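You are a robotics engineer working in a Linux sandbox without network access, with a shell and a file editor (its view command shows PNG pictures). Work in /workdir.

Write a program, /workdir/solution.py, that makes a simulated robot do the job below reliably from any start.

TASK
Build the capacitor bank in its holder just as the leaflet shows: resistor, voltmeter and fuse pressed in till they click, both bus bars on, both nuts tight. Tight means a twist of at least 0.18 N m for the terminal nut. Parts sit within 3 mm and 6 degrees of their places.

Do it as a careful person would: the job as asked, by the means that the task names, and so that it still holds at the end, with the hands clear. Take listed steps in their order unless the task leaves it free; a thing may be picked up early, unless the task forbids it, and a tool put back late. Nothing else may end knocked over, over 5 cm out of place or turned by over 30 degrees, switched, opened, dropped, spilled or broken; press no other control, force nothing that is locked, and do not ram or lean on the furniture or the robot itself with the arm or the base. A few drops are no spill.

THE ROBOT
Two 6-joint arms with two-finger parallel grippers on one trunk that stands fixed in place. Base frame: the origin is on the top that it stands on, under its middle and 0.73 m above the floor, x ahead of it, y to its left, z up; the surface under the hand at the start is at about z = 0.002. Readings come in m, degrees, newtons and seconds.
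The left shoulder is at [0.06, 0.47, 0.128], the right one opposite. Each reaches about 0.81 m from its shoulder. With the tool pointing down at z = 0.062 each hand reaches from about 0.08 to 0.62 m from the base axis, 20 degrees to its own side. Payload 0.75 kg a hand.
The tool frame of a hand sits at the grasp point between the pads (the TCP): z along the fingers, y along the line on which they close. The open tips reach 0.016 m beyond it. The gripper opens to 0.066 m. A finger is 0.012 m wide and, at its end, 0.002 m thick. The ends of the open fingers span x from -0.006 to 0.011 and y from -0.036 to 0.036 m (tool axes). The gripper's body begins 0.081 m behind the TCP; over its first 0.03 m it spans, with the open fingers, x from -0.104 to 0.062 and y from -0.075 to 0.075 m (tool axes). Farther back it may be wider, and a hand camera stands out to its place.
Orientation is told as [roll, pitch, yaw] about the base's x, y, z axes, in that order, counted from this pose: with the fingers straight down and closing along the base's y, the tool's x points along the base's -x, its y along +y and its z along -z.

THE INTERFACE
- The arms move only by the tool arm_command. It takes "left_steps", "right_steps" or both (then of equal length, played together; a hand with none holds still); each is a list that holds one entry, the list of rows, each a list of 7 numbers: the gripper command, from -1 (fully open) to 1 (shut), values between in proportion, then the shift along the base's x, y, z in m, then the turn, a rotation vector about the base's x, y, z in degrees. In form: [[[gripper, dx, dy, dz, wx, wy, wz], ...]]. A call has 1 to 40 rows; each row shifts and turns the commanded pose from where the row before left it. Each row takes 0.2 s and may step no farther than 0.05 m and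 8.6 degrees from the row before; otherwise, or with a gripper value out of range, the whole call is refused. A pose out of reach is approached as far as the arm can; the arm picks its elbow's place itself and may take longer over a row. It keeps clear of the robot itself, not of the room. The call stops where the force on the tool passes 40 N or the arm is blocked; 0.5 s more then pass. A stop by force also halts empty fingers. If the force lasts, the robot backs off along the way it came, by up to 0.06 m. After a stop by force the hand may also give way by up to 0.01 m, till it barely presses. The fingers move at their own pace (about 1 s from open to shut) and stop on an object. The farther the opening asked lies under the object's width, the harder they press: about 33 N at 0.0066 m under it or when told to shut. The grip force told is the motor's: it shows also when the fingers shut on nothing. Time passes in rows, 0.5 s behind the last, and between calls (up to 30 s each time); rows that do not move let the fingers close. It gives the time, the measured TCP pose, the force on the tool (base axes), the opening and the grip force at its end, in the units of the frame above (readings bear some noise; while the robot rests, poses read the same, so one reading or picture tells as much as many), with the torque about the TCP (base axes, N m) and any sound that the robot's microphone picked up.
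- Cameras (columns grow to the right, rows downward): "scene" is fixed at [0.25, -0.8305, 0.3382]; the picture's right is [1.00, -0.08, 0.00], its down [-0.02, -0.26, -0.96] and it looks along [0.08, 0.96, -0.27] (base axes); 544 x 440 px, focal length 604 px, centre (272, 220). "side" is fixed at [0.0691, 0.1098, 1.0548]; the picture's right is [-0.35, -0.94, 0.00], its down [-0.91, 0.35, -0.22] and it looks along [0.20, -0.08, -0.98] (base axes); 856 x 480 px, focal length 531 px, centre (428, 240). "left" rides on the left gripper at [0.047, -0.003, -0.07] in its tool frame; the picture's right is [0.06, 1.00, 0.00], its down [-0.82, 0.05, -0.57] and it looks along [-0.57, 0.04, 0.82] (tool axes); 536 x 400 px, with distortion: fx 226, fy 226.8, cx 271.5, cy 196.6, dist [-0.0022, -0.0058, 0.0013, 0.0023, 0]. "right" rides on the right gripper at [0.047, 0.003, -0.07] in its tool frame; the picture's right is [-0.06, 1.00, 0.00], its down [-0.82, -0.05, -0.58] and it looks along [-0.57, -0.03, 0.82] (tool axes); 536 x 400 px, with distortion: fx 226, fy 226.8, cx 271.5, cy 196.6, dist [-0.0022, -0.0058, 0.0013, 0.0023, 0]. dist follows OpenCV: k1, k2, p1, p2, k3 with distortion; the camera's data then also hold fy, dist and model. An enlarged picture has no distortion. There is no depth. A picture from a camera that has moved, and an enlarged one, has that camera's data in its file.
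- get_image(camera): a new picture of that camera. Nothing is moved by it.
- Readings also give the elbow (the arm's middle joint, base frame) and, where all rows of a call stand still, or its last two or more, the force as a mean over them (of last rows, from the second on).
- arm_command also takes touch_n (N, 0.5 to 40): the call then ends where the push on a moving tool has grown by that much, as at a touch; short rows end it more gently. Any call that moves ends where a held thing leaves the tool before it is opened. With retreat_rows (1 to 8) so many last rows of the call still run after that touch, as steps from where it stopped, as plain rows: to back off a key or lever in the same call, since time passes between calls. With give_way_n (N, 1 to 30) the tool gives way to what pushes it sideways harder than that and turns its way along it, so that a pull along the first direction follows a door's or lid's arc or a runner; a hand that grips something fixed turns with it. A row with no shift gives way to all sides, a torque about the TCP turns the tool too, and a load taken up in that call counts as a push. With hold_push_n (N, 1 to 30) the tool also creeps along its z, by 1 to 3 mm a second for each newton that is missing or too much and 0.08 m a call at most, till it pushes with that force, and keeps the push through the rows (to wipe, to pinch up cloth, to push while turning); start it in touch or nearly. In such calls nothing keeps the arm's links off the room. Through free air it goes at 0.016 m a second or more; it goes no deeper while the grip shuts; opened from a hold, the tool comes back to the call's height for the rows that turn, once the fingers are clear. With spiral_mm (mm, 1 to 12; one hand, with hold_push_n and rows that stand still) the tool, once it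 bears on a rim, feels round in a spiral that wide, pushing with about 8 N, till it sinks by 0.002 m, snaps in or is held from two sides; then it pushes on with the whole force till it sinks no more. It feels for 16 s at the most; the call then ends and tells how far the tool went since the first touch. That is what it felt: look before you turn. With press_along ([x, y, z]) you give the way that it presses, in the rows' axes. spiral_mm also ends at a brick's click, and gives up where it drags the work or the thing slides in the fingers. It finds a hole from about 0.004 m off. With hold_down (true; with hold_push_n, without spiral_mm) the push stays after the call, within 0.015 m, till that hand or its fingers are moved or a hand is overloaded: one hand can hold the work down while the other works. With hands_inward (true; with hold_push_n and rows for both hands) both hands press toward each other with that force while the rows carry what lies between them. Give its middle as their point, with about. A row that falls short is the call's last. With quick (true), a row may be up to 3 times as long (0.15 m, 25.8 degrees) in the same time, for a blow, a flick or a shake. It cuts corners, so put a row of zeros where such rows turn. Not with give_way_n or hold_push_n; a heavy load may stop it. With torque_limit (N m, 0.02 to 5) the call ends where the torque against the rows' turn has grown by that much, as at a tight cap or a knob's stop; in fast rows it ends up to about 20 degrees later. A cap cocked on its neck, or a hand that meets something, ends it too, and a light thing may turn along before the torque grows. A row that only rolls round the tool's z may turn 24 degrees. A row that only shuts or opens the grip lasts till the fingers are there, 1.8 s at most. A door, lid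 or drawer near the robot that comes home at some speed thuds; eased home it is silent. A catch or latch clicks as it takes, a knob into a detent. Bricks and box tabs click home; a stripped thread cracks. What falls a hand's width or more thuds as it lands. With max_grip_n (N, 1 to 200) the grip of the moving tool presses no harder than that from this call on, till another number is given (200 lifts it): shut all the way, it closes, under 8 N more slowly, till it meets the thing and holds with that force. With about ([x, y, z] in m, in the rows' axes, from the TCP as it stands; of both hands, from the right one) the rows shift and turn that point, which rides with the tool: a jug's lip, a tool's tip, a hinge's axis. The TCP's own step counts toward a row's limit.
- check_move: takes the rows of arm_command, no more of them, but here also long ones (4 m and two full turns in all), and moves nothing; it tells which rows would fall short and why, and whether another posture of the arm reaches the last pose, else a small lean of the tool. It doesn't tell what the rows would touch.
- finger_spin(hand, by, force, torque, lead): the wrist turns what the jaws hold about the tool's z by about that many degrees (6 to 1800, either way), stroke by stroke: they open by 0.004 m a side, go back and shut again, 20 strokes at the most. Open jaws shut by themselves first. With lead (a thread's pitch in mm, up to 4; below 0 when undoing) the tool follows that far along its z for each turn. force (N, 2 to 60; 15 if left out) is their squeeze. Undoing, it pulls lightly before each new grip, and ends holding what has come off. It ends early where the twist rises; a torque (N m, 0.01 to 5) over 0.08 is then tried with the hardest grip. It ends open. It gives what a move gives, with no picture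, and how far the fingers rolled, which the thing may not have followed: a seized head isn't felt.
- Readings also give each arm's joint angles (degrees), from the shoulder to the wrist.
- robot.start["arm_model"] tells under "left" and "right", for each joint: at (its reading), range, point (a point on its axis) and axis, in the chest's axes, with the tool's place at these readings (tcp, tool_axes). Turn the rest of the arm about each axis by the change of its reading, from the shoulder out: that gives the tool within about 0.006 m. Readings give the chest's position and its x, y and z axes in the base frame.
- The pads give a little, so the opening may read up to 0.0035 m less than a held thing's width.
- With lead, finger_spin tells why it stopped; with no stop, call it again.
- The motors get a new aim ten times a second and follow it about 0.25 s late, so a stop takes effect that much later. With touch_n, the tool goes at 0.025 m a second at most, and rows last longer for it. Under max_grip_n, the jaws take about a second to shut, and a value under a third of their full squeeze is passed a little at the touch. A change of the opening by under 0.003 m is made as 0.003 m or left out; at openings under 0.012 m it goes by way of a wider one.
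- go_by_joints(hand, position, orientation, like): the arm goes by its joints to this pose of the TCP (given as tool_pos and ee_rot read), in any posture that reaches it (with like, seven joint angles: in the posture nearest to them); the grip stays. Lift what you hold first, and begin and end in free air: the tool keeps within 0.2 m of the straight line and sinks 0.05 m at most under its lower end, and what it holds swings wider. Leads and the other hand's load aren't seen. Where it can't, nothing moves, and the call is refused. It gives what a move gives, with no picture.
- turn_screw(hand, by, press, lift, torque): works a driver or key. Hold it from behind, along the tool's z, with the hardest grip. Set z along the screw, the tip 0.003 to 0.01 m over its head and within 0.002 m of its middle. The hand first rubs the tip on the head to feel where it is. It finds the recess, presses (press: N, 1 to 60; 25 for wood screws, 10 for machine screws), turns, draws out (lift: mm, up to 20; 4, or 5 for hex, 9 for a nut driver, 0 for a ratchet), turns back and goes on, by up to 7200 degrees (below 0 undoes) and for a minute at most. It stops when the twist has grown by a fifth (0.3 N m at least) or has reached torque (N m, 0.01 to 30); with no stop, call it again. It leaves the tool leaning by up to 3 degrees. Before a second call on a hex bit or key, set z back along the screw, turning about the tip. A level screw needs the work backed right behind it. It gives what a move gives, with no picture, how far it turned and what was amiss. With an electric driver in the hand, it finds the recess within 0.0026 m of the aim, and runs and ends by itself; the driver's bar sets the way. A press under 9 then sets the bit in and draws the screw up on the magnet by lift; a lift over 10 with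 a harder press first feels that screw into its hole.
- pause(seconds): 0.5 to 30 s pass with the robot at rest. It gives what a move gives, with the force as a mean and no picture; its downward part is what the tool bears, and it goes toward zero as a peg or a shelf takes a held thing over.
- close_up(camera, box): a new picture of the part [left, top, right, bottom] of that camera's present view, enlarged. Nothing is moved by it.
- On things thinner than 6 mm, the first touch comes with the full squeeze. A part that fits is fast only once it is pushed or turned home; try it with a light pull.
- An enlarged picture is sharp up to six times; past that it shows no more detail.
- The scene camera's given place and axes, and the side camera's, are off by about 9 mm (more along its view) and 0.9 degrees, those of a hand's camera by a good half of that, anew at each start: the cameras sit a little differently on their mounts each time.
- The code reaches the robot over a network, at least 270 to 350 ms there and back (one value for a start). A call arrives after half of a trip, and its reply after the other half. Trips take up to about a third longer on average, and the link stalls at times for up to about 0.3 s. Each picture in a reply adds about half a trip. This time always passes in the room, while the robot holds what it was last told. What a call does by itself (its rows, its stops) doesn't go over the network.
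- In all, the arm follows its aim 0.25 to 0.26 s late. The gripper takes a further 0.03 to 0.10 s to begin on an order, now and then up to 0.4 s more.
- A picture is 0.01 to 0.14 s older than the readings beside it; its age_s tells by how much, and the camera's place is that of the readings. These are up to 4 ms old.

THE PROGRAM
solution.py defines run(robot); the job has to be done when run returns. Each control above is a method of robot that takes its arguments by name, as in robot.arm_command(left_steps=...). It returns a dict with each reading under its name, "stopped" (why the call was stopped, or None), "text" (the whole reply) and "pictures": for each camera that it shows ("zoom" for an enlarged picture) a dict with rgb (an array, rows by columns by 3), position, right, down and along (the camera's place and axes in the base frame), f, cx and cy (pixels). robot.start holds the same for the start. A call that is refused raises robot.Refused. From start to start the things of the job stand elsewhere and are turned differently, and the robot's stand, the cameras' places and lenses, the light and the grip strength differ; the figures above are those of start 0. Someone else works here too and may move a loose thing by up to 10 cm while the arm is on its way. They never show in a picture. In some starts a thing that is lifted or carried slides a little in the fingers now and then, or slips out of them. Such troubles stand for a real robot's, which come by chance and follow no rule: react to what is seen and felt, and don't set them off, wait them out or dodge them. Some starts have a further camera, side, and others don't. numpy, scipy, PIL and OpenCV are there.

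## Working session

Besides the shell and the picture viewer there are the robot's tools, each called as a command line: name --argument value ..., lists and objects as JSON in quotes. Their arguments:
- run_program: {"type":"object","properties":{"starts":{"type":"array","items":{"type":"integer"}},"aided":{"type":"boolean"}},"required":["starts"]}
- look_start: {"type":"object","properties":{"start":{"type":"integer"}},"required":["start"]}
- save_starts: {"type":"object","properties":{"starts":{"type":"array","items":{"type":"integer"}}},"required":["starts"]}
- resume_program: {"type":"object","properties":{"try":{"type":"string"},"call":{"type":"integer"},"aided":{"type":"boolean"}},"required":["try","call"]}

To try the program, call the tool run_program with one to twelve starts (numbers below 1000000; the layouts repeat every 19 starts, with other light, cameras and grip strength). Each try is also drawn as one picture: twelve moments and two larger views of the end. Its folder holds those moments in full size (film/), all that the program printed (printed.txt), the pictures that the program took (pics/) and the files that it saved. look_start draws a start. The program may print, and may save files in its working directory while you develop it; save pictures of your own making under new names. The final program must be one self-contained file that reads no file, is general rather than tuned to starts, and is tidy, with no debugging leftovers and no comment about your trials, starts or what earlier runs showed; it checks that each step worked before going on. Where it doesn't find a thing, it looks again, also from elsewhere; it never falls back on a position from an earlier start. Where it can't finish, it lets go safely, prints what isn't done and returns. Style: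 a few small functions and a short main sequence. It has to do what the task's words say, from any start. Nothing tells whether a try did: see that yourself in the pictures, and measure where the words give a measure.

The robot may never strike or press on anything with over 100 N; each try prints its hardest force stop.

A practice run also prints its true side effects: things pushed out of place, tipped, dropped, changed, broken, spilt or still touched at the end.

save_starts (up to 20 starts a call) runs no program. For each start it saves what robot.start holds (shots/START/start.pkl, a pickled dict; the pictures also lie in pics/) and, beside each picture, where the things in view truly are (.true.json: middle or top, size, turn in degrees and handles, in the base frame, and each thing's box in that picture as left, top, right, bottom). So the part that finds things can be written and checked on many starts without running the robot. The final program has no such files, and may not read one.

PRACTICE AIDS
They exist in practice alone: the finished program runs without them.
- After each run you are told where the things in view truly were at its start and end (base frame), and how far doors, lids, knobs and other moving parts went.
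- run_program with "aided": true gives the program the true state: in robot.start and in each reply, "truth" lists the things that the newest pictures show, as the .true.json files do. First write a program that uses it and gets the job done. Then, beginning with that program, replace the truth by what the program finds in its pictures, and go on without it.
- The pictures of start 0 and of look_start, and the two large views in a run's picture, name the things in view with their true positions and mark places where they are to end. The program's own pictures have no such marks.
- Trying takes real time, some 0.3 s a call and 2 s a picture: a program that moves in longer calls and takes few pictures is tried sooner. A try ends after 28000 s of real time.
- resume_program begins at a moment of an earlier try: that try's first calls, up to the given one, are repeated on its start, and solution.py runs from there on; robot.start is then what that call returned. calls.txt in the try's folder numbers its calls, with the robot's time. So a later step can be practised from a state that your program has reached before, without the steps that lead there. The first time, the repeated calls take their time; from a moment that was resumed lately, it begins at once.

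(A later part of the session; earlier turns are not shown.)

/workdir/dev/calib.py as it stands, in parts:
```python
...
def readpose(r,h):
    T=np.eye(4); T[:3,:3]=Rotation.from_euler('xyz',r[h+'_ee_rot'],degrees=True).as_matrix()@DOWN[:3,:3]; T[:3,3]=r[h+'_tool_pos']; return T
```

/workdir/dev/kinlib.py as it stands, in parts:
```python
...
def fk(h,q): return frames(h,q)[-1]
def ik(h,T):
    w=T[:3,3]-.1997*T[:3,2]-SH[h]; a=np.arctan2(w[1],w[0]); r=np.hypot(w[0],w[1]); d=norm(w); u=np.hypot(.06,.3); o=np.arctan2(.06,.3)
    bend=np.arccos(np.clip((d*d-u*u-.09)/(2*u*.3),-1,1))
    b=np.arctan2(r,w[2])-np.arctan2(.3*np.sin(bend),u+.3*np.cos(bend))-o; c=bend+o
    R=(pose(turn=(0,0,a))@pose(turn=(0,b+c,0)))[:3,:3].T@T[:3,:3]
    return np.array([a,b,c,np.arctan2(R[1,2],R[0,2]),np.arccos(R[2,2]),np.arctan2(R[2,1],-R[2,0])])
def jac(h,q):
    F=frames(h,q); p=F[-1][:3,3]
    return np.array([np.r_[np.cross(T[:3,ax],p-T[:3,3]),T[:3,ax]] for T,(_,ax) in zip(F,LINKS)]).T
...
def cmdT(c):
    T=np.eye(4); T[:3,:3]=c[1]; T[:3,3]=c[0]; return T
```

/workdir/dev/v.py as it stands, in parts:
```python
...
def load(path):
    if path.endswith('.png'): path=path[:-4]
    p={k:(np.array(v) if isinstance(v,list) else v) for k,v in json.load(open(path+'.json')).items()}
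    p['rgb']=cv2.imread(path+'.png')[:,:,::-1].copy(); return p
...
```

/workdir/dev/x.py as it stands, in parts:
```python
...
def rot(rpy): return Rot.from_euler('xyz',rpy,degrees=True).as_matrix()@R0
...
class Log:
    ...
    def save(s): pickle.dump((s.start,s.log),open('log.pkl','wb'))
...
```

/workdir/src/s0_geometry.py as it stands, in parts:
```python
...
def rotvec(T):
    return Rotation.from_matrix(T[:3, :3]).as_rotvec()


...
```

View /workdir/pics/a.png

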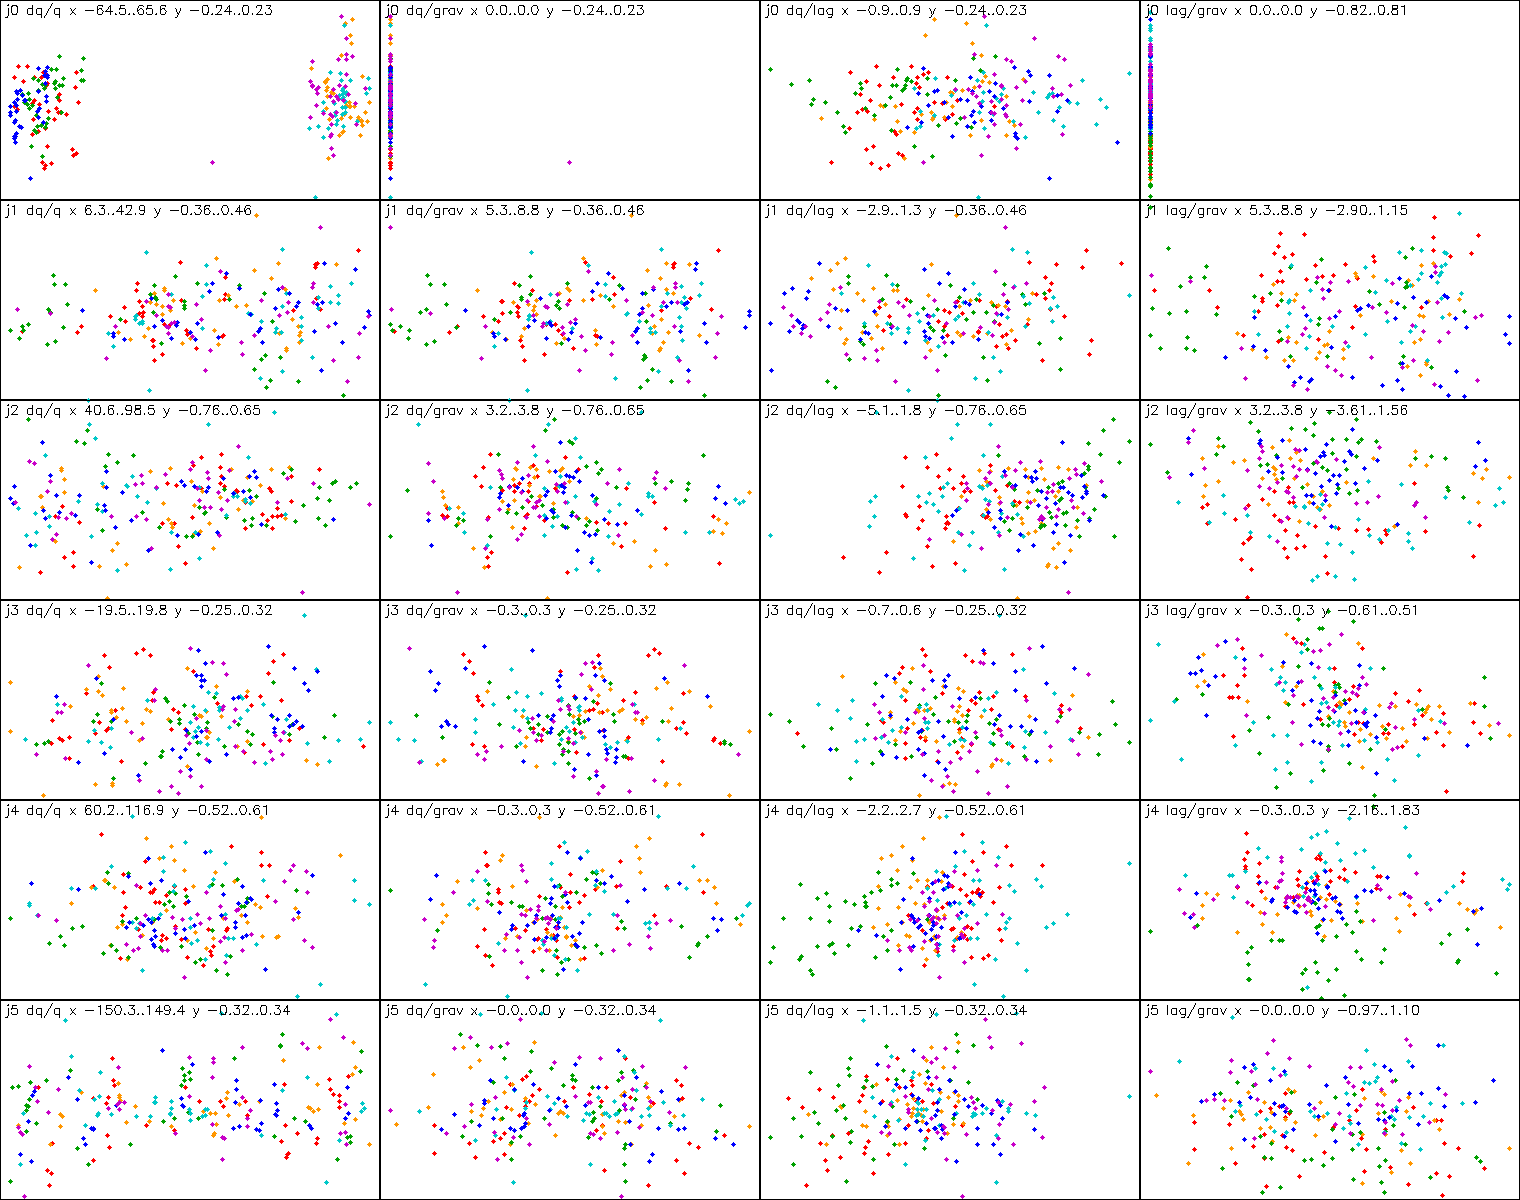

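```bash
cd /workdir/dev; cat > kin2.py <<'E'
from kinlib import *
from calib import readpose
S=pickle.load(open('kin.pkl','rb'))
for s in [s for s in S if s['run']=='007_start8' and s['h']=='left'][:38:2]+[s for s in S if s['run']=='007_start11' and s['h']=='right'][:38:3]:
    h=s['h']; j=np.array(s['r'][h+'_joint angles'])[[0,1,3,4,5,6]]*DEG*(np.array([-1,1,1,-1,1,-1]) if h=='left' else 1)
    T=readpose(s['r'],h); C=cmdT(s['cmd'])
    tau=jac(h,j).T@np.r_[s['r'][h+'_contact_force'],s['r'][h+'_moment']]
    print('fk',((fk(h,j)-T)[:3,3]*1000).round(1),'pic',((s['tool']-T)[:3,3]*1000).round(1),'cmd',((C-T)[:3,3]*1000).round(1),'lag',((ik(h,C)-ik(h,T))/DEG).round(1),'tau',tau.round(1))
E
python3 kin2.py
```

```text
fk [-0.2 -0.6 -0. ] pic [ 0.8 -0.3  0.3] cmd [ 1.6 -1.9  5.3] lag [-0.  -0.3 -0.7  0.1  0.  -0.1] tau [ 0.5  0.5  3.   0.1  1.8 -0. ]
fk [ 0.2 -0.4 -0.5] pic [ 0.9 -0.1  0.5] cmd [ 1.8 -0.4  4.9] lag [ 0.2 -0.6  0.1 -0.2 -0.6 -0.3] tau [-0.2  1.1  3.4  0.2  2.4  0. ]
fk [ 0.3  0.2 -0. ] pic [ 0.3  2.1 -0. ] cmd [ 2.1 -1.   3.7] lag [ 0.1 -0.2 -0.4  0.  -0.2  0. ] tau [-0.5  0.7  3.   0.1  1.6 -0. ]
fk [ 0.3 -0.2 -0.7] pic [1.  1.8 0. ] cmd [2.3 0.5 3.5] lag [ 0.2 -0.3 -0.2  0.  -0.1  0.4] tau [-0.3  0.8  3.   0.   1.6 -0. ]
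fk [ 0.1 -0.3 -0.2] pic [1.1 0.5 0.1] cmd [-1.9  1.3 10.2] lag [-0.2 -1.9  0.6  0.1 -0.5 -0.4] tau [ 0.1  0.7 -1.6 -0.  -1.9  0. ]
fk [ 0.4 -0.3 -0.3] pic [1.3 0.7 0.3] cmd [-0.8  0.7  9.7] lag [ 0.  -1.7  0.7 -0.1 -1.1 -0.2] tau [ 0.4  0.1 -3.4 -0.2 -2.4 -0. ]
fk [ 0.6  0.2 -0.3] pic [0.9 2.2 0.3] cmd [ 0.4 -0.5  3.6] lag [-0.1 -0.9  1.   0.3 -1.3 -0.1] tau [ 0.8  1.6  3.9 -0.1  2.7 -0. ]
fk [ 0.6  0.  -0.7] pic [ 1.2  1.6 -0.1] cmd [ 0.  -1.9 -2.9] lag [-0.1 -0.2  0.9 -0.1 -1.3  0.2] tau [ 0.  -0.8  0.6 -0.1  1.  -0. ]
fk [ 0.4 -0.1 -0.4] pic [-0.2  0.5  0.4] cmd [ 0.9 -2.7  9.2] lag [-0.2 -1.3 -0.   0.  -0.9  0.3] tau [ 0.2  2.   0.7  0.  -0.8  0. ]
fk [ 0.6 -0.4  0.3] pic [-0.6  1.1 -0.4] cmd [-1.2 -3.1  7.1] lag [-0.5 -1.2  0.7  0.3 -1.7 -0.4] tau [-0.3  0.3 -3.1 -0.1 -2.1 -0. ]
fk [ 0.2 -0.1 -0.1] pic [1.2 0.4 0.1] cmd [-1.  -2.6  1.7] lag [-0.2 -0.7  1.  -0.2 -1.4 -0.4] tau [ 0.1 -1.1 -1.3  0.  -0.7  0. ]
fk [ 0.3 -0.1 -0. ] pic [1.1 1.6 0.3] cmd [-2.7 -2.3 11.2] lag [-0.5 -1.9  1.3  0.4 -1.7 -0.9] tau [-0.4 -0.6 -4.1 -0.  -3.4 -0. ]
fk [-0.  -0.5 -0.1] pic [ 0.2  1.7 -0.1] cmd [-2.9 -2.7 -3.2] lag [-0.5 -0.5  1.4  0.  -1.5 -0.7] tau [-0.  -1.3 -1.1  0.1 -0.2  0. ]
fk [-0.1 -0.4 -0.1] pic [-0.5  0.5 -0.2] cmd [-1.7 -5.  -0.3] lag [-0.4  0.1 -0.2 -0.3 -0.7  0.2] tau [ 0.3  1.1  3.7  0.3  2.8 -0. ]
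fk [ 0.1 -0.6  0. ] pic [-0.5  0.9  0. ] cmd [-2.2 -3.1  5.2] lag [-0.6 -1.1  0.7  0.4 -1.5 -0.6] tau [ 0.2  0.2 -3.   0.  -2.  -0. ]
fk [ 0.2 -0.5  0.3] pic [ 0.1  0.  -0.2] cmd [-0.5 -3.9 -1.1] lag [-0.4  0.1  0.1  0.1 -0.8 -0.9] tau [0.8 0.2 2.  0.1 1.3 0. ]
fk [-0.3 -0.6 -0.3] pic [-0.5  0.   0.2] cmd [ 0.9 -5.3  1.4] lag [-0.2  0.1 -0.3  0.1 -1.1 -0.3] tau [ 0.4  1.2  3.4 -0.4  2.3 -0.1]
fk [ 0.3 -0.5 -0.4] pic [0.8 0.4 0.4] cmd [-0.9 -3.4  8.4] lag [-0.3 -1.3  0.3 -0.2 -0.9 -0.6] tau [-0.5  2.2  1.6 -0.2 -0.2 -0. ]
fk [-0.1 -0.5  0.3] pic [-0.2  1.4  0. ] cmd [-3.5 -4.1  4.7] lag [-0.7 -1.1  0.6  0.  -1.3 -0.3] tau [ 0.3  0.2 -2.8  0.1 -2.1 -0. ]
fk [0.1 0.6 0.1] pic [-0.4 -0.2  0.1] cmd [1.9 4.6 6.1] lag [ 0.3 -0.2 -0.8 -0.1 -0.2 -0. ] tau [-0.2  0.4  2.8  0.   1.8  0.1]
fk [ 0.3  0.2 -0.5] pic [-0.8 -0.9 -0.2] cmd [-0.2  1.2  7.7] lag [ 0.2 -0.5 -0.7 -0.4  0.2  0. ] tau [-0.9  1.7  4.1  0.2  3.1 -0. ]
fk [-0.1  0.2 -0.2] pic [-0.4 -0.2  0.1] cmd [-1.3  0.3 17.5] lag [ 0.2 -2.2  0.3 -0.  -0.2  0.4] tau [-0.5 -0.2 -4.  -0.1 -3.4 -0. ]
fk [-0.2  0.6 -0.3] pic [-0.8 -0.   0. ] cmd [-0.6  3.7  9.3] lag [ 0.3 -0.6 -0.8 -0.1 -0.   0.1] tau [-0.4  0.6  2.4 -0.   1.9  0. ]
fk [ 0.4  0.2 -0.4] pic [-0.5 -1.3 -0.1] cmd [-1.9  0.  18.8] lag [ 0.2 -1.8 -0.8  0.   0.8 -0.2] tau [-0.   0.8 -2.2  0.1 -2.4  0. ]
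fk [ 0.4  0.3 -0.3] pic [ 0.5 -0.7 -0. ] cmd [-0.7  0.1 10.2] lag [ 0.1 -1.3  0.5  0.  -0.4  0.6] tau [ 0.2  1.7  3.4 -0.1  2.7 -0. ]
fk [ 0.1  0.1 -0.3] pic [ 0.4 -1.   0.3] cmd [-2.1 -2.4 18.6] lag [ 0.1 -2.5  0.5 -0.2 -0.2  0.5] tau [ 0.7  0.7 -1.1  0.3 -1.6 -0. ]
fk [0.4 0.4 0.2] pic [-0.1  0.1  0. ] cmd [-1.9  0.8  9.5] lag [ 0.1 -1.  -0.3  0.4  0.5  0. ] tau [ 0.5  1.2  3.7 -0.2  2.2  0. ]
fk [ 0.5  0.1 -0. ] pic [-0.4 -0.9 -0. ] cmd [-3.9  0.2 17.8] lag [ 0.5 -2.5  0.5 -0.2 -0.1  0.2] tau [ 0.3 -0.4 -4.1 -0.  -3.   0. ]
fk [ 0.1  0.4 -0.5] pic [-0.4 -1.5  0.1] cmd [-4.2 -1.3  8.5] lag [ 0.2 -2.1  2.1  0.1 -1.  -0.1] tau [ 0.1  2.1  4.2 -0.3  3.1  0. ]
fk [ 0.   0.4 -0.5] pic [-0.6 -1.5  0.6] cmd [-4.1 -0.9 16.8] lag [ 0.5 -2.8  1.2 -0.3 -0.6  0.8] tau [-0.2 -0.3 -4.  -0.  -2.9 -0. ]
fk [0.1 0.4 0. ] pic [-0.7 -0.6 -0.1] cmd [-6.2 -2.4 17.8] lag [ 0.3 -2.9  1.   0.4  0.   0.9] tau [-0.4 -0.  -3.7 -0.1 -2.8  0. ]
fk [ 0.3  0.6 -0.2] pic [-0.3 -1.4 -0.2] cmd [-3.2 -0.1  9.4] lag [ 0.2 -1.4  0.4  0.3  0.   0.1] tau [ 0.6  0.5  2.3 -0.   1.7  0. ]
```

```bash
cd /workdir; cat > solution.py <<'E'
import sys; sys.path.insert(0,'/workdir/dev')
from x import *
import kinlib as K
def run(robot):
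    rec=[]; rng=np.random.default_rng(1)
    for P in ([.37,.12,.14],[.30,.30,.14]):
        C={}
        for h,s in(('left',1),('right',-1)):
            p=[P[0],s*P[1],P[2]]; robot.go_by_joints(hand=h,position=[p[0],p[1],.2],orientation=[0,0,0]); robot.go_by_joints(hand=h,position=p,orientation=[0,0,0]); C[h]=K.ik(h,K.cmdT((p,rot([0,0,0]))))
        seq=[np.ones(6)*.12]*16+[np.ones(6)*-.12]*22+[np.ones(6)*.12]*16+[np.zeros(6)]*3+[rng.choice([-1,1],6)*rng.uniform(.1,1.3,6) for i in range(30)]
        acc=np.zeros(6)
        for i,d in enumerate(seq):
            d=d*[1,1,-1,1,1,1]
            if i>56: d=np.where(abs(acc+d)>1.8,-d,d)
            acc+=d
            k={}
            for h in C:
                a=K.fk(h,C[h]); C[h]=C[h]+np.radians(d); b=K.fk(h,C[h])
                k[h+'_steps']=[[[-1.,*map(float,b[:3,3]-a[:3,3]),*map(float,np.degrees(K.rotvec(b@K.inv(a))))]]]
            r=robot.arm_command(**k); rec.append((dict(C),r))
    pickle.dump(rec,open('rec.pkl','wb'))
E
cat > dev/fr.py <<'E'
from kinlib import *
from calib import readpose
import glob
img=np.full((6*190,4*400,3),255,np.uint8)
for ri,run in enumerate(sorted(glob.glob('/workdir/runs/*/rec.pkl'))[-2:]):
  rec=pickle.load(open(run,'rb')); n=len(rec)//2
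  for pi,part in enumerate((rec[:n],rec[n:])):
    for h,col in(('left',(255,0,0)),('right',(0,0,255))):
        lag=np.array([(c[h]-ik(h,readpose(r,h)))/DEG for c,r in part]); q=np.array([ik(h,readpose(r,h))/DEG for c,r in part])
        print(ri,pi,h,'lag lo',np.percentile(lag,10,0),'hi',np.percentile(lag,90,0))
        for j in range(6):
            x0=(ri*2+pi)*400; y0=j*190+95
            pts=np.c_[x0+5+np.arange(n)*4.4,y0-(lag[:,j]-np.median(lag[:,j]))*70].astype(np.int32)
            cv2.polylines(img,[pts],False,col)
            for yy in(-70,-35,0,35,70): cv2.line(img,(x0,y0+yy),(x0+399,y0+yy),(200,200,200))
            for xx in(15,37,53,56): cv2.line(img,(int(x0+5+xx*4.4),y0-90),(int(x0+5+xx*4.4),y0+90),(200,200,200))
save('a.png',img)
E
```

```text
(no output)
```

run_program --starts '[13,18]'

```text
start 13: the program ran to its end; ended at 193 s after 182 calls; force stops 0; side effects: none; picture: runs/008_start13/film.png
truly, at the start (base frame, m): can capacitor middle [0.329, 0.283, 0.037], turned 116.0 degrees; can capacitor middle [0.288, 0.357, 0.037], turned -16.0 degrees; can capacitor middle [0.413, 0.35, 0.037], turned 173.0 degrees; can capacitor middle [0.416, 0.274, 0.037], turned 92.0 degrees; red bus bar middle [0.257, -0.067, 0.016], turned -83.0 degrees; black bus bar middle [0.165, 0.226, 0.014], turned 98.0 degrees; terminal nut middle [0.142, 0.061, 0.009], turned -85.0 degrees; terminal nut middle [0.459, -0.197, 0.011], turned -97.0 degrees; voltmeter middle [0.098, -0.133, 0.012], turned -80.0 degrees; bleed resistor middle [0.196, 0.021, 0.009], turned 75.0 degrees; fuse cartridge middle [0.485, -0.09, 0.011], turned 141.0 degrees; leaflet middle [0.624, 0.038, 0.133], turned -91.0 degrees; thrust collar middle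 [0.335, -0.32, 0.007], turned -90.0 degrees; thumb nut middle [0.405, -0.32, 0.011], turned -90.0 degrees; brass spacer middle [0.265, -0.32, 0.015], turned -90.0 degrees; green stator coil middle [0.335, -0.385, 0.013], turned -40.0 degrees
truly, at the end (base frame, m): can capacitor middle [0.329, 0.283, 0.037], turned 116.0 degrees; can capacitor middle [0.288, 0.357, 0.037], turned -16.0 degrees; can capacitor middle [0.413, 0.35, 0.037], turned 173.0 degrees; can capacitor middle [0.416, 0.274, 0.037], turned 92.0 degrees; red bus bar middle [0.257, -0.067, 0.016], turned -83.0 degrees; black bus bar middle [0.165, 0.226, 0.014], turned 98.0 degrees; terminal nut middle [0.142, 0.061, 0.009], turned -85.0 degrees; terminal nut middle [0.459, -0.197, 0.011], turned -97.0 degrees; voltmeter middle [0.098, -0.133, 0.012], turned -80.0 degrees; bleed resistor middle [0.196, 0.021, 0.009], turned 75.0 degrees; fuse cartridge middle [0.485, -0.09, 0.011], turned 141.0 degrees; brass spacer middle [0.265, -0.32, 0.015], turned -90.0 degrees; thrust collar middle [0.335, -0.32, 0.007], turned -90.0 degrees; green stator coil middle [0.265, -0.385, 0.013], turned 110.0 degrees; green stator coil middle [0.335, -0.385, 0.013], turned -40.0 degrees; thumb nut middle [0.405, -0.32, 0.011], turned -90.0 degrees

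start 18: the program ran to its end; ended at 208 s after 182 calls; force stops 0; side effects: none; picture: runs/008_start18/film.png
truly, at the start (base frame, m): can capacitor middle [0.357, 0.256, 0.037], turned -173.0 degrees; can capacitor middle [0.466, 0.194, 0.037], turned 4.0 degrees; can capacitor middle [0.104, 0.078, 0.035], turned 168.0 degrees; can capacitor middle [0.17, 0.288, 0.036], turned -164.0 degrees; red bus bar middle [0.177, -0.069, 0.014], turned -96.0 degrees; black bus bar middle [0.257, 0.01, 0.016], turned 90.0 degrees; terminal nut middle [0.459, -0.125, 0.011], turned -35.0 degrees; terminal nut middle [0.462, -0.188, 0.011], turned 148.0 degrees; voltmeter middle [0.237, -0.207, 0.014], turned 105.0 degrees; bleed resistor middle [0.443, -0.277, 0.01], turned 57.0 degrees; fuse cartridge middle [0.387, -0.354, 0.011], turned 69.0 degrees; brass spacer middle [0.265, -0.42, 0.015], turned -90.0 degrees; thrust collar middle [0.335, -0.42, 0.007], turned -90.0 degrees; thumb nut middle [0.405, -0.42, 0.011], turned -90.0 degrees; leaflet middle [0.611, -0.041, 0.133], turned -89.0 degrees; green stator coil middle [0.335, -0.485, 0.013], turned -40.0 degrees
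truly, at the end (base frame, m): can capacitor middle [0.357, 0.256, 0.037], turned -173.0 degrees; can capacitor middle [0.466, 0.194, 0.037], turned 4.0 degrees; can capacitor middle [0.104, 0.078, 0.035], turned 168.0 degrees; can capacitor middle [0.17, 0.288, 0.036], turned -164.0 degrees; red bus bar middle [0.177, -0.069, 0.014], turned -96.0 degrees; black bus bar middle [0.257, 0.01, 0.016], turned 90.0 degrees; terminal nut middle [0.459, -0.125, 0.011], turned -35.0 degrees; terminal nut middle [0.462, -0.188, 0.011], turned 148.0 degrees; voltmeter middle [0.237, -0.207, 0.014], turned 105.0 degrees; bleed resistor middle [0.443, -0.277, 0.01], turned 57.0 degrees; fuse cartridge middle [0.387, -0.354, 0.011], turned 69.0 degrees; brass spacer middle [0.265, -0.42, 0.015], turned -90.0 degrees; thrust collar middle [0.335, -0.42, 0.007], turned -90.0 degrees; thumb nut middle [0.405, -0.42, 0.011], turned -90.0 degrees; green stator coil middle [0.265, -0.485, 0.013], turned 110.0 degrees; green stator coil middle [0.335, -0.485, 0.013], turned -40.0 degrees
```

```bash
cd /workdir/dev; python3 fr.py
```

```text
0 0 left lag lo [-0.28 -1.83 -0.97 -0.25 -0.19 -0.43] hi [ 0.21 -0.27 -0.09  0.27  0.41  0.09]
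0 0 right lag lo [-0.11 -1.89 -1.17 -0.3  -0.25 -0.19] hi [ 0.19 -0.19  0.01  0.29  0.45  0.23]
0 1 left lag lo [-0.24 -1.22 -0.89 -0.22 -0.3  -0.28] hi [0.22 0.01 0.14 0.29 0.27 0.21]
0 1 right lag lo [-0.2  -1.13 -0.86 -0.22 -0.32 -0.32] hi [0.22 0.02 0.   0.3  0.35 0.24]
1 0 left lag lo [-0.17 -1.87 -0.99 -0.31 -0.24 -0.2 ] hi [ 0.22 -0.28  0.    0.3   0.4   0.3 ]
1 0 right lag lo [-0.13 -2.02 -0.98 -0.32 -0.31 -0.24] hi [ 0.15 -0.22  0.1   0.24  0.44  0.29]
1 1 left lag lo [-0.24 -1.18 -0.79 -0.25 -0.43 -0.33] hi [ 0.19 -0.07  0.13  0.35  0.27  0.24]
1 1 right lag lo [-0.23 -1.2  -0.81 -0.25 -0.3  -0.36] hi [ 0.12 -0.04  0.05  0.33  0.28  0.26]
```

View /workdir/pics/a.png

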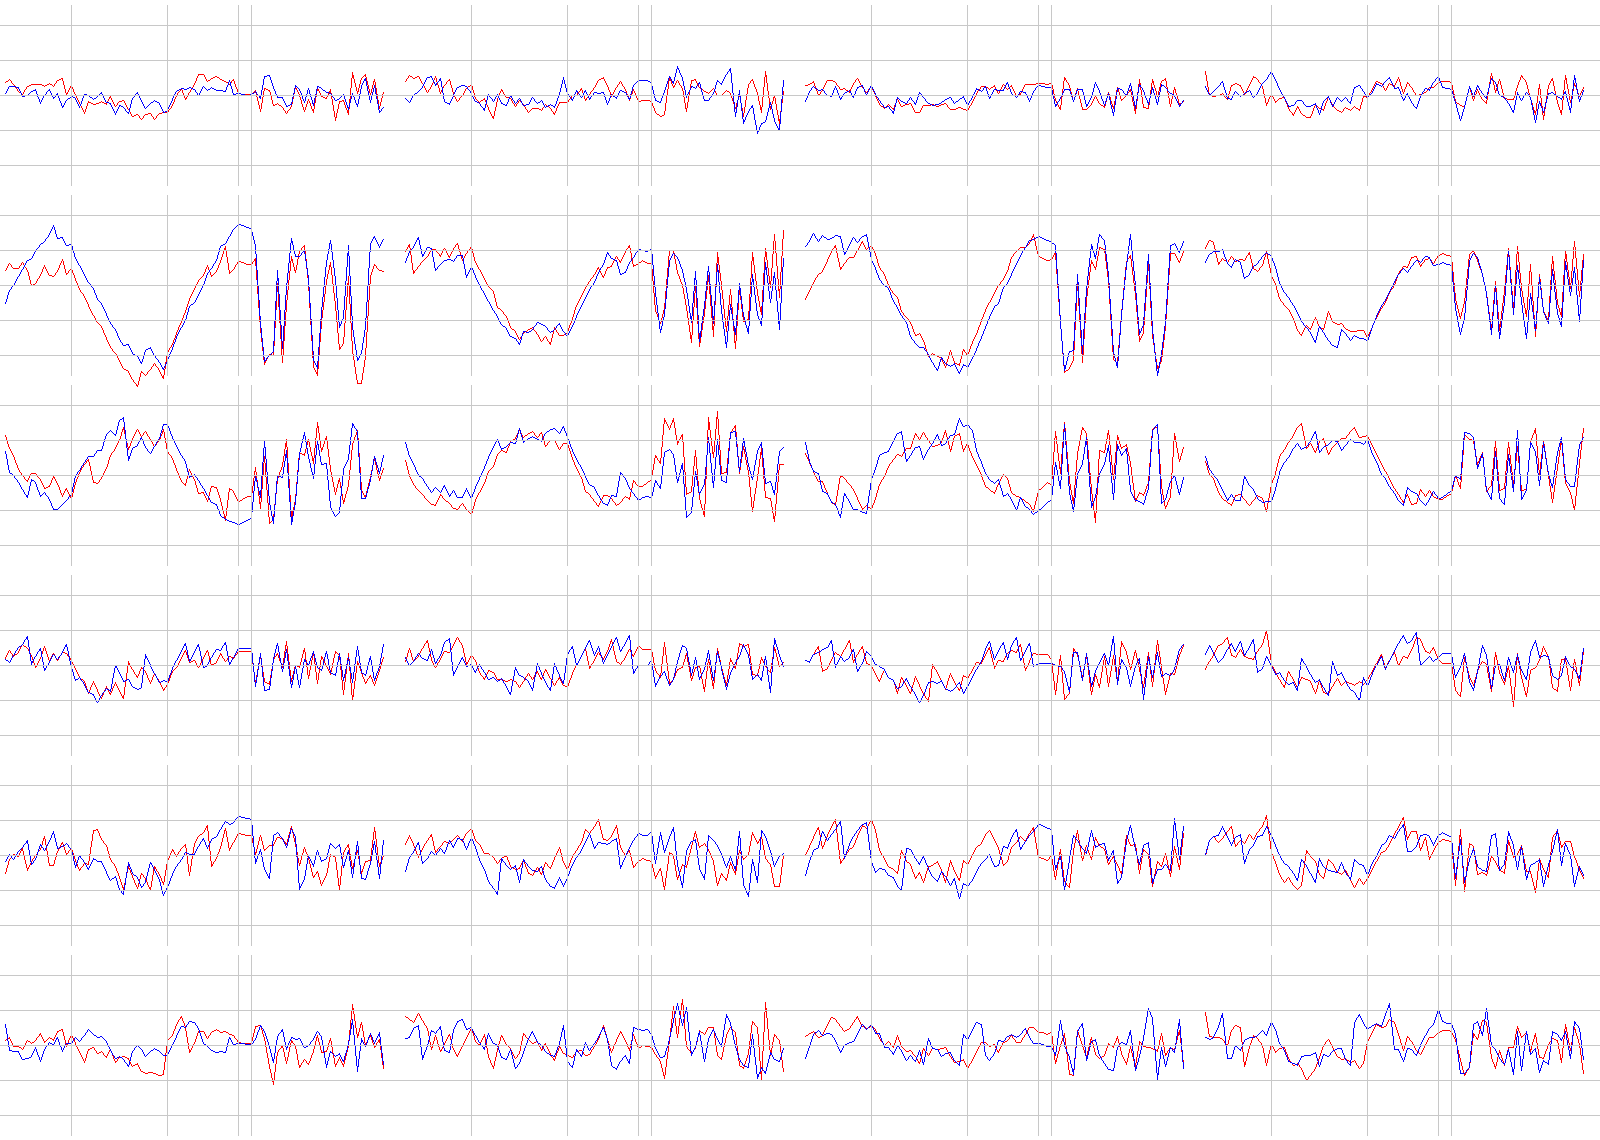

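```bash
cd /workdir; ls; ls dev src runs shots | head -100; cat src/s0_geometry.py src/s1_shapes.py src/s2_fit.py
```

```text
dev
pics
runs
shots
solution.py
src
start0
survey.py
dev:
P.pkl
__pycache__
calib.py
coarse.py
core.py
data.py
fing.py
fr.py
hcal.pkl
hcal.py
hcal2.py
hold.py
kin.pkl
kin0.py
kin1.pkl
kin1.py
kin2.py
kinlib.py
m1.py
m2.py
sheet.py
v.py
x.py

runs:
002_start1
003_start4
004_start4
005_start4
007_start11
007_start2
007_start8
008_start13
008_start18

shots:
0
1
10
11
12
13
14
15
16
17
18
19
2
20
21
22
23
24
25
26
27
28
29
3
30
31
32
33
34
35
36
37
38
4
5
6
7
8
9

src:
s0_geometry.py
s1_shapes.py
s2_fit.py
import itertools

import cv2
import numpy as np
from scipy.spatial import ConvexHull
from scipy.spatial.transform import Rotation

MM = 0.001
DEG = np.pi / 180


# ---------------------------------------------------------------- poses (4 x 4 matrices)

def pose(shift=(0, 0, 0), turn=(0, 0, 0)):
    """The pose with this shift (m) and this rotation vector (rad)."""
    T = np.eye(4)
    T[:3, :3] = cv2.Rodrigues(np.array(turn, float))[0]
    T[:3, 3] = shift
    return T


def spin(axis, degrees):
    return pose(turn=np.eye(3)["xyz".index(axis)] * degrees * DEG)


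def flat(x, y, z, yaw):
    return pose((x, y, z), (0, 0, yaw * DEG))


def inv(T):
    out = np.eye(4)
    out[:3, :3] = T[:3, :3].T
    out[:3, 3] = -T[:3, :3].T @ T[:3, 3]
    return out


def carry(T, points):
    return np.asarray(points) @ T[:3, :3].T + T[:3, 3]


def rotvec(T):
    return Rotation.from_matrix(T[:3, :3]).as_rotvec()


def twist(T):
    """Shift and rotation vector of a pose, as six numbers."""
    return np.r_[T[:3, 3], rotvec(T)]


def shifted(T, shift):
    return pose(shift) @ T


def heading(direction):
    return np.arctan2(direction[1], direction[0]) / DEG


def wrapped(degrees):
    return (degrees + 180) % 360 - 180


def norm(v):
    return np.linalg.norm(v, axis=-1)


# ---------------------------------------------------------------- shapes: painted convex solids

PAINTS = {
    "plate": (200, 200, 198), "rim": (235, 235, 233), "wall": (140, 140, 138), "black": (50, 50, 54),
    "red": (200, 55, 52), "brass": (205, 165, 60), "blue": (35, 60, 165), "green": (60, 160, 90),
    "yellow": (205, 180, 45), "orange": (205, 100, 45), "copper": (200, 125, 65), "white": (220, 220, 222),
    "lid": (70, 70, 72), "key": (165, 170, 180), "glass": (85, 80, 75), "hole": (50, 35, 20),
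    "finger": (45, 43, 42), "any": (128, 128, 128),
}


def box(x, y, z, bevel=0):
    """Corners of a box with these ranges; the edges of its top are bevelled."""
    low = [(a, b, c) for a in x for b in y for c in (z[0], z[1] - bevel)]
    top = [(a, b, z[1]) for a in (x[0] + bevel, x[1] - bevel) for b in (y[0] + bevel, y[1] - bevel)]
    return np.array(low + top, float)


def lathe(profile, at=(0, 0), angles=np.arange(0, 360, 10)):
    """Corners of an upright round solid with this profile of (radius, height)."""
    return np.array([(at[0] + r * np.cos(a), at[1] + r * np.sin(a), z) for r, z in profile for a in angles * DEG])


def disc(radius, z, at=(0, 0)):
    return lathe([(radius, z - 0.05), (radius, z)], at)


class Shape:
    """Solids, given as (paint, corners in mm), with points along their edges. "any" only hides things."""

    def __init__(self, solids, spacing=1.5):
        self.solids, edges = [], []
        for paint, corners in solids:
            corners = np.unique(corners.round(6), axis=0) * MM
            hull = ConvexHull(corners)
            normals = hull.equations[:, :3]
            self.solids.append((paint, corners[hull.vertices], np.unique(hull.equations.round(7), axis=0)))
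            for i, k in itertools.product(range(len(normals)), range(3)):
                j = hull.neighbors[i, k]
                if paint != "any" and i < j and normals[i] @ normals[j] < 0.9999:
                    a, b = corners[np.delete(hull.simplices[i], k)]
                    count = int(norm(b - a) / (spacing * MM) + 0.7)
                    for t in (np.arange(count) + 0.5) / max(count, 1):
                        edges.append(np.r_[a + t * (b - a), (b - a) / norm(b - a), normals[i], normals[j],
                                           len(self.solids) - 1])
        self.edges = np.array(edges).reshape(-1, 13)
        self.corners = np.vstack([corners for _, corners, _ in self.solids])


# ---------------------------------------------------------------- fitting shapes to pictures

def features(rgb):
    """Two hue components and a weak brightness: shading and colour casts change them little."""
    r, g, b = np.moveaxis(np.asarray(rgb, np.float32), -1, 0)
    total = r + g + b + 24
    return np.stack([(r - g) / total, ((r + g) / 2 - b) / total, 0.2 * np.log(total)], -1)


class View:
    """An undistorted picture and the pose of its camera."""

    def __init__(self, picture, camera):
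        self.rgb, self.camera = picture["rgb"], camera
        self.f, self.centre = picture["f"], np.array([picture["cx"], picture["cy"]])
        self.size = np.array(self.rgb.shape[1::-1])
        self.features = features(cv2.GaussianBlur(self.rgb.astype(np.float32), (0, 0), 0.8))

    def project(self, points):
        local = carry(inv(self.camera), points)
        return self.f * local[..., :2] / np.maximum(local[..., 2:], 1e-3) + self.centre - PIXEL

    def rays(self, pixels):
        pixels = np.atleast_2d(pixels)
        return np.c_[(pixels + PIXEL - self.centre) / self.f, np.ones(len(pixels))] @ self.camera[:3, :3].T

    def on_level(self, pixels, z):
        rays = self.rays(pixels)
        return self.camera[:3, 3] + rays * (z - self.camera[2, 3]) / np.minimum(rays[:, 2:], -1e-3)

    def inside(self, pixels, margin=2):
        return np.all((pixels >= margin) & (pixels < self.size - margin - 1), axis=-1)

    def sample(self, pixels):
        grid = np.asarray(pixels, np.float32).reshape(len(pixels), -1, 2)
        return cv2.remap(self.features, grid, None, cv2.INTER_LINEAR, borderMode=cv2.BORDER_REPLICATE)

    def cast(self, pixels, scene):
        """Paint, depth and index in the scene of what each pixel should show ("" and -1: the ground)."""
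        paints = np.full(len(pixels), "", "U8")
        depths, owners = np.full(len(pixels), np.inf), np.full(len(pixels), -1)
        rays = self.rays(pixels)
        for owner, (shape, T) in enumerate(scene):
            eye, local = carry(inv(T), self.camera[:3, 3]), rays @ T[:3, :3]
            to_camera = inv(self.camera) @ T
            for paint, corners, planes in shape.solids:
                seen = carry(to_camera, corners)
                near = np.arange(len(pixels))
                if seen[:, 2].min() > 1e-3:
                    outline = self.f * seen[:, :2] / seen[:, 2:] + self.centre
                    near = np.flatnonzero(np.all((pixels > outline.min(0) - 2) & (pixels < outline.max(0) + 2), 1))
                if len(near):
                    slope = local[near] @ planes[:, :3].T
                    t = -(planes[:, :3] @ eye + planes[:, 3]) / np.where(slope == 0, 1e-12, slope)
                    enter, leave = np.where(slope < 0, t, 0).max(1), np.where(slope < 0, np.inf, t).min(1)
                    hit = (enter < leave) & (enter < depths[near])
                    paints[near[hit]], depths[near[hit]], owners[near[hit]] = paint, enter[hit], owner
        return paints, depths, owners


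PIXEL = 0.5
PAINT_FEATURES = {paint: features(rgb) for paint, rgb in PAINTS.items()}


def edge_normals(view, T, points, tangents):
    pixels = view.project(carry(T, points))
    along = view.project(carry(T, points + 1e-4 * tangents)) - pixels
    return pixels, along[:, ::-1] * (1, -1) / np.maximum(norm(along), 1e-9)[:, None]


def outline(view, shape, T, others, most=700):
    """The shape's edge points that part two paints in this view: points, tangents, inner and outer paint."""
    sight = shape.edges[:, :3] - carry(inv(T), view.camera[:3, 3])
    edges = shape.edges[(sight * shape.edges[:, 6:9]).sum(1) * (sight * shape.edges[:, 9:12]).sum(1) < 0]
    edges = edges[view.inside(view.project(carry(T, edges[:, :3])), 4)]
    edges = edges[::len(edges) // (2 * most) + 1]
    points, tangents = edges[:, :3], edges[:, 3:6]
    pixels, normals = edge_normals(view, T, points, tangents)
    outward = view.project(carry(T, points + 1e-4 * (edges[:, 6:9] + edges[:, 9:12]))) - pixels
    sign = np.sign((outward * normals).sum(1))[:, None]
    probes = np.vstack([pixels + step * sign * normals for step in (-2.5, -0.4, 0.4, 2.5)])
    paints, depths, _ = (a.reshape(4, -1) for a in view.cast(probes, [(shape, T)] + others))
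    own = np.array([shape.solids[int(i)][0] for i in edges[:, 12]], "U8")
    depth = carry(inv(view.camera) @ T, points)[:, 2]
    keep = ((paints[0] == own) & (paints[1] == own) & (paints[2] != own) & (paints[2] == paints[3])
            & (paints[2] != "any") & (depths[1] > depth - 0.006) & (depths[2] > depth - 0.001))
    return points[keep], (tangents * sign)[keep], own[keep], paints[2][keep]


def find_edges(view, T, edges, reach):
    """Where the expected step of colour lies across each edge point: offset (px), strength, pixels, normals."""
    points, tangents, inner, outer = edges
    pixels, normals = edge_normals(view, T, points, tangents)
    steps = np.arange(-int(reach) - 2, int(reach) + 3)
    profile = view.sample(pixels[:, None] + steps[:, None] * normals[:, None])
    change = profile[:, :-2] - profile[:, 2:]
    behind = np.array([PAINT_FEATURES.get(paint, seen) for paint, seen in zip(outer, profile[:, -1])])
    wanted = np.array([PAINT_FEATURES[paint] for paint in inner]) - behind
    wanted[np.isin(inner, ("black", "finger")) & (outer == ""), 2] = -0.15
    size = np.maximum(norm(wanted), 0.05)
    score = np.einsum("nsk,nk->ns", change, wanted / size[:, None] ** 2)
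    peaks = (score[:, 1:-1] >= score[:, :-2]) & (score[:, 1:-1] >= score[:, 2:])
    ranked = np.where(peaks, np.minimum(score[:, 1:-1], 0.5), 0) * np.exp(-0.7 * (steps[2:-2] / reach) ** 2)
    best, rows = ranked.argmax(1) + 1, np.arange(len(points))
    a, b, c = (score[rows, best + k] for k in (-1, 0, 1))
    offset = steps[best + 1] + np.clip(0.5 * (a - c) / np.minimum(a - 2 * b + c, -1e-6), -0.5, 0.5)
    return offset, np.clip((b - 0.06) / 0.12, 0, 1) * (ranked.max(1) > 0), pixels, normals


def fit(views, shape, T, spread, reach, others=(), prior=None):
    """Move a shape onto its edges in the views, searching up to reach (m) away.

    spread: how far (3 x m, 3 x rad, in its own axes) it may lie from the prior pose.
    Returns the pose, the share of its outline that was found, and the information matrix.
    """
    prior, stiffness = T if prior is None else prior, np.diag(1 / np.square(spread))
    scales = [view.f / max(carry(inv(view.camera), T[:3, 3])[2], 0.08) for view in views]
    for stage, shrink in enumerate((1, 0.7, 0.45, 0.25, 0.12, 0, 0)):
        if stage in (0, 2, 5):
            outlines = [outline(view, shape, T, list(others)) for view in views]
        found = []
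        for view, edges, scale in zip(views, outlines, scales):
            if len(edges[0]):
                span = np.clip(reach * scale * shrink, 3, 60)
                offset, strength, pixels, normals = find_edges(view, T, edges, span)
                found.append((view, edges[0], pixels + offset[:, None] * normals, normals, strength, span))
        if not found:
            return T, 0.0, np.zeros((6, 6))
        for _ in range(3):
            error = twist(inv(prior) @ T)
            information, pull, share = np.zeros((6, 6)), -stiffness @ error, []
            for view, points, targets, normals, strength, span in found:
                miss = ((targets - view.project(carry(T, points))) * normals).sum(1)
                weight = strength / (1 + (miss / (0.3 * span)) ** 2) ** 2 / (span * 0.7) ** 2
                slopes = edge_slopes(view, T, points, normals)
                information += slopes.T @ (weight[:, None] * slopes)
                pull += slopes.T @ (weight * miss)
                share.append(strength * (np.abs(miss) < 1.5))
            step = np.linalg.solve(information + stiffness, pull)
            T = T @ pose(step[:3], step[3:])
    return T, float(np.concatenate(share).mean()), information


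def edge_slopes(view, T, points, normals):
    """How each edge point moves across its edge (px) with a small motion of the shape in its own axes."""
    to_camera = inv(view.camera) @ T
    local = carry(to_camera, points)
    across = np.c_[normals, -(normals * local[:, :2]).sum(1) / local[:, 2]] * (view.f / local[:, 2:])
    across = across @ to_camera[:3, :3]
    return np.c_[across, np.cross(points, across)]
```

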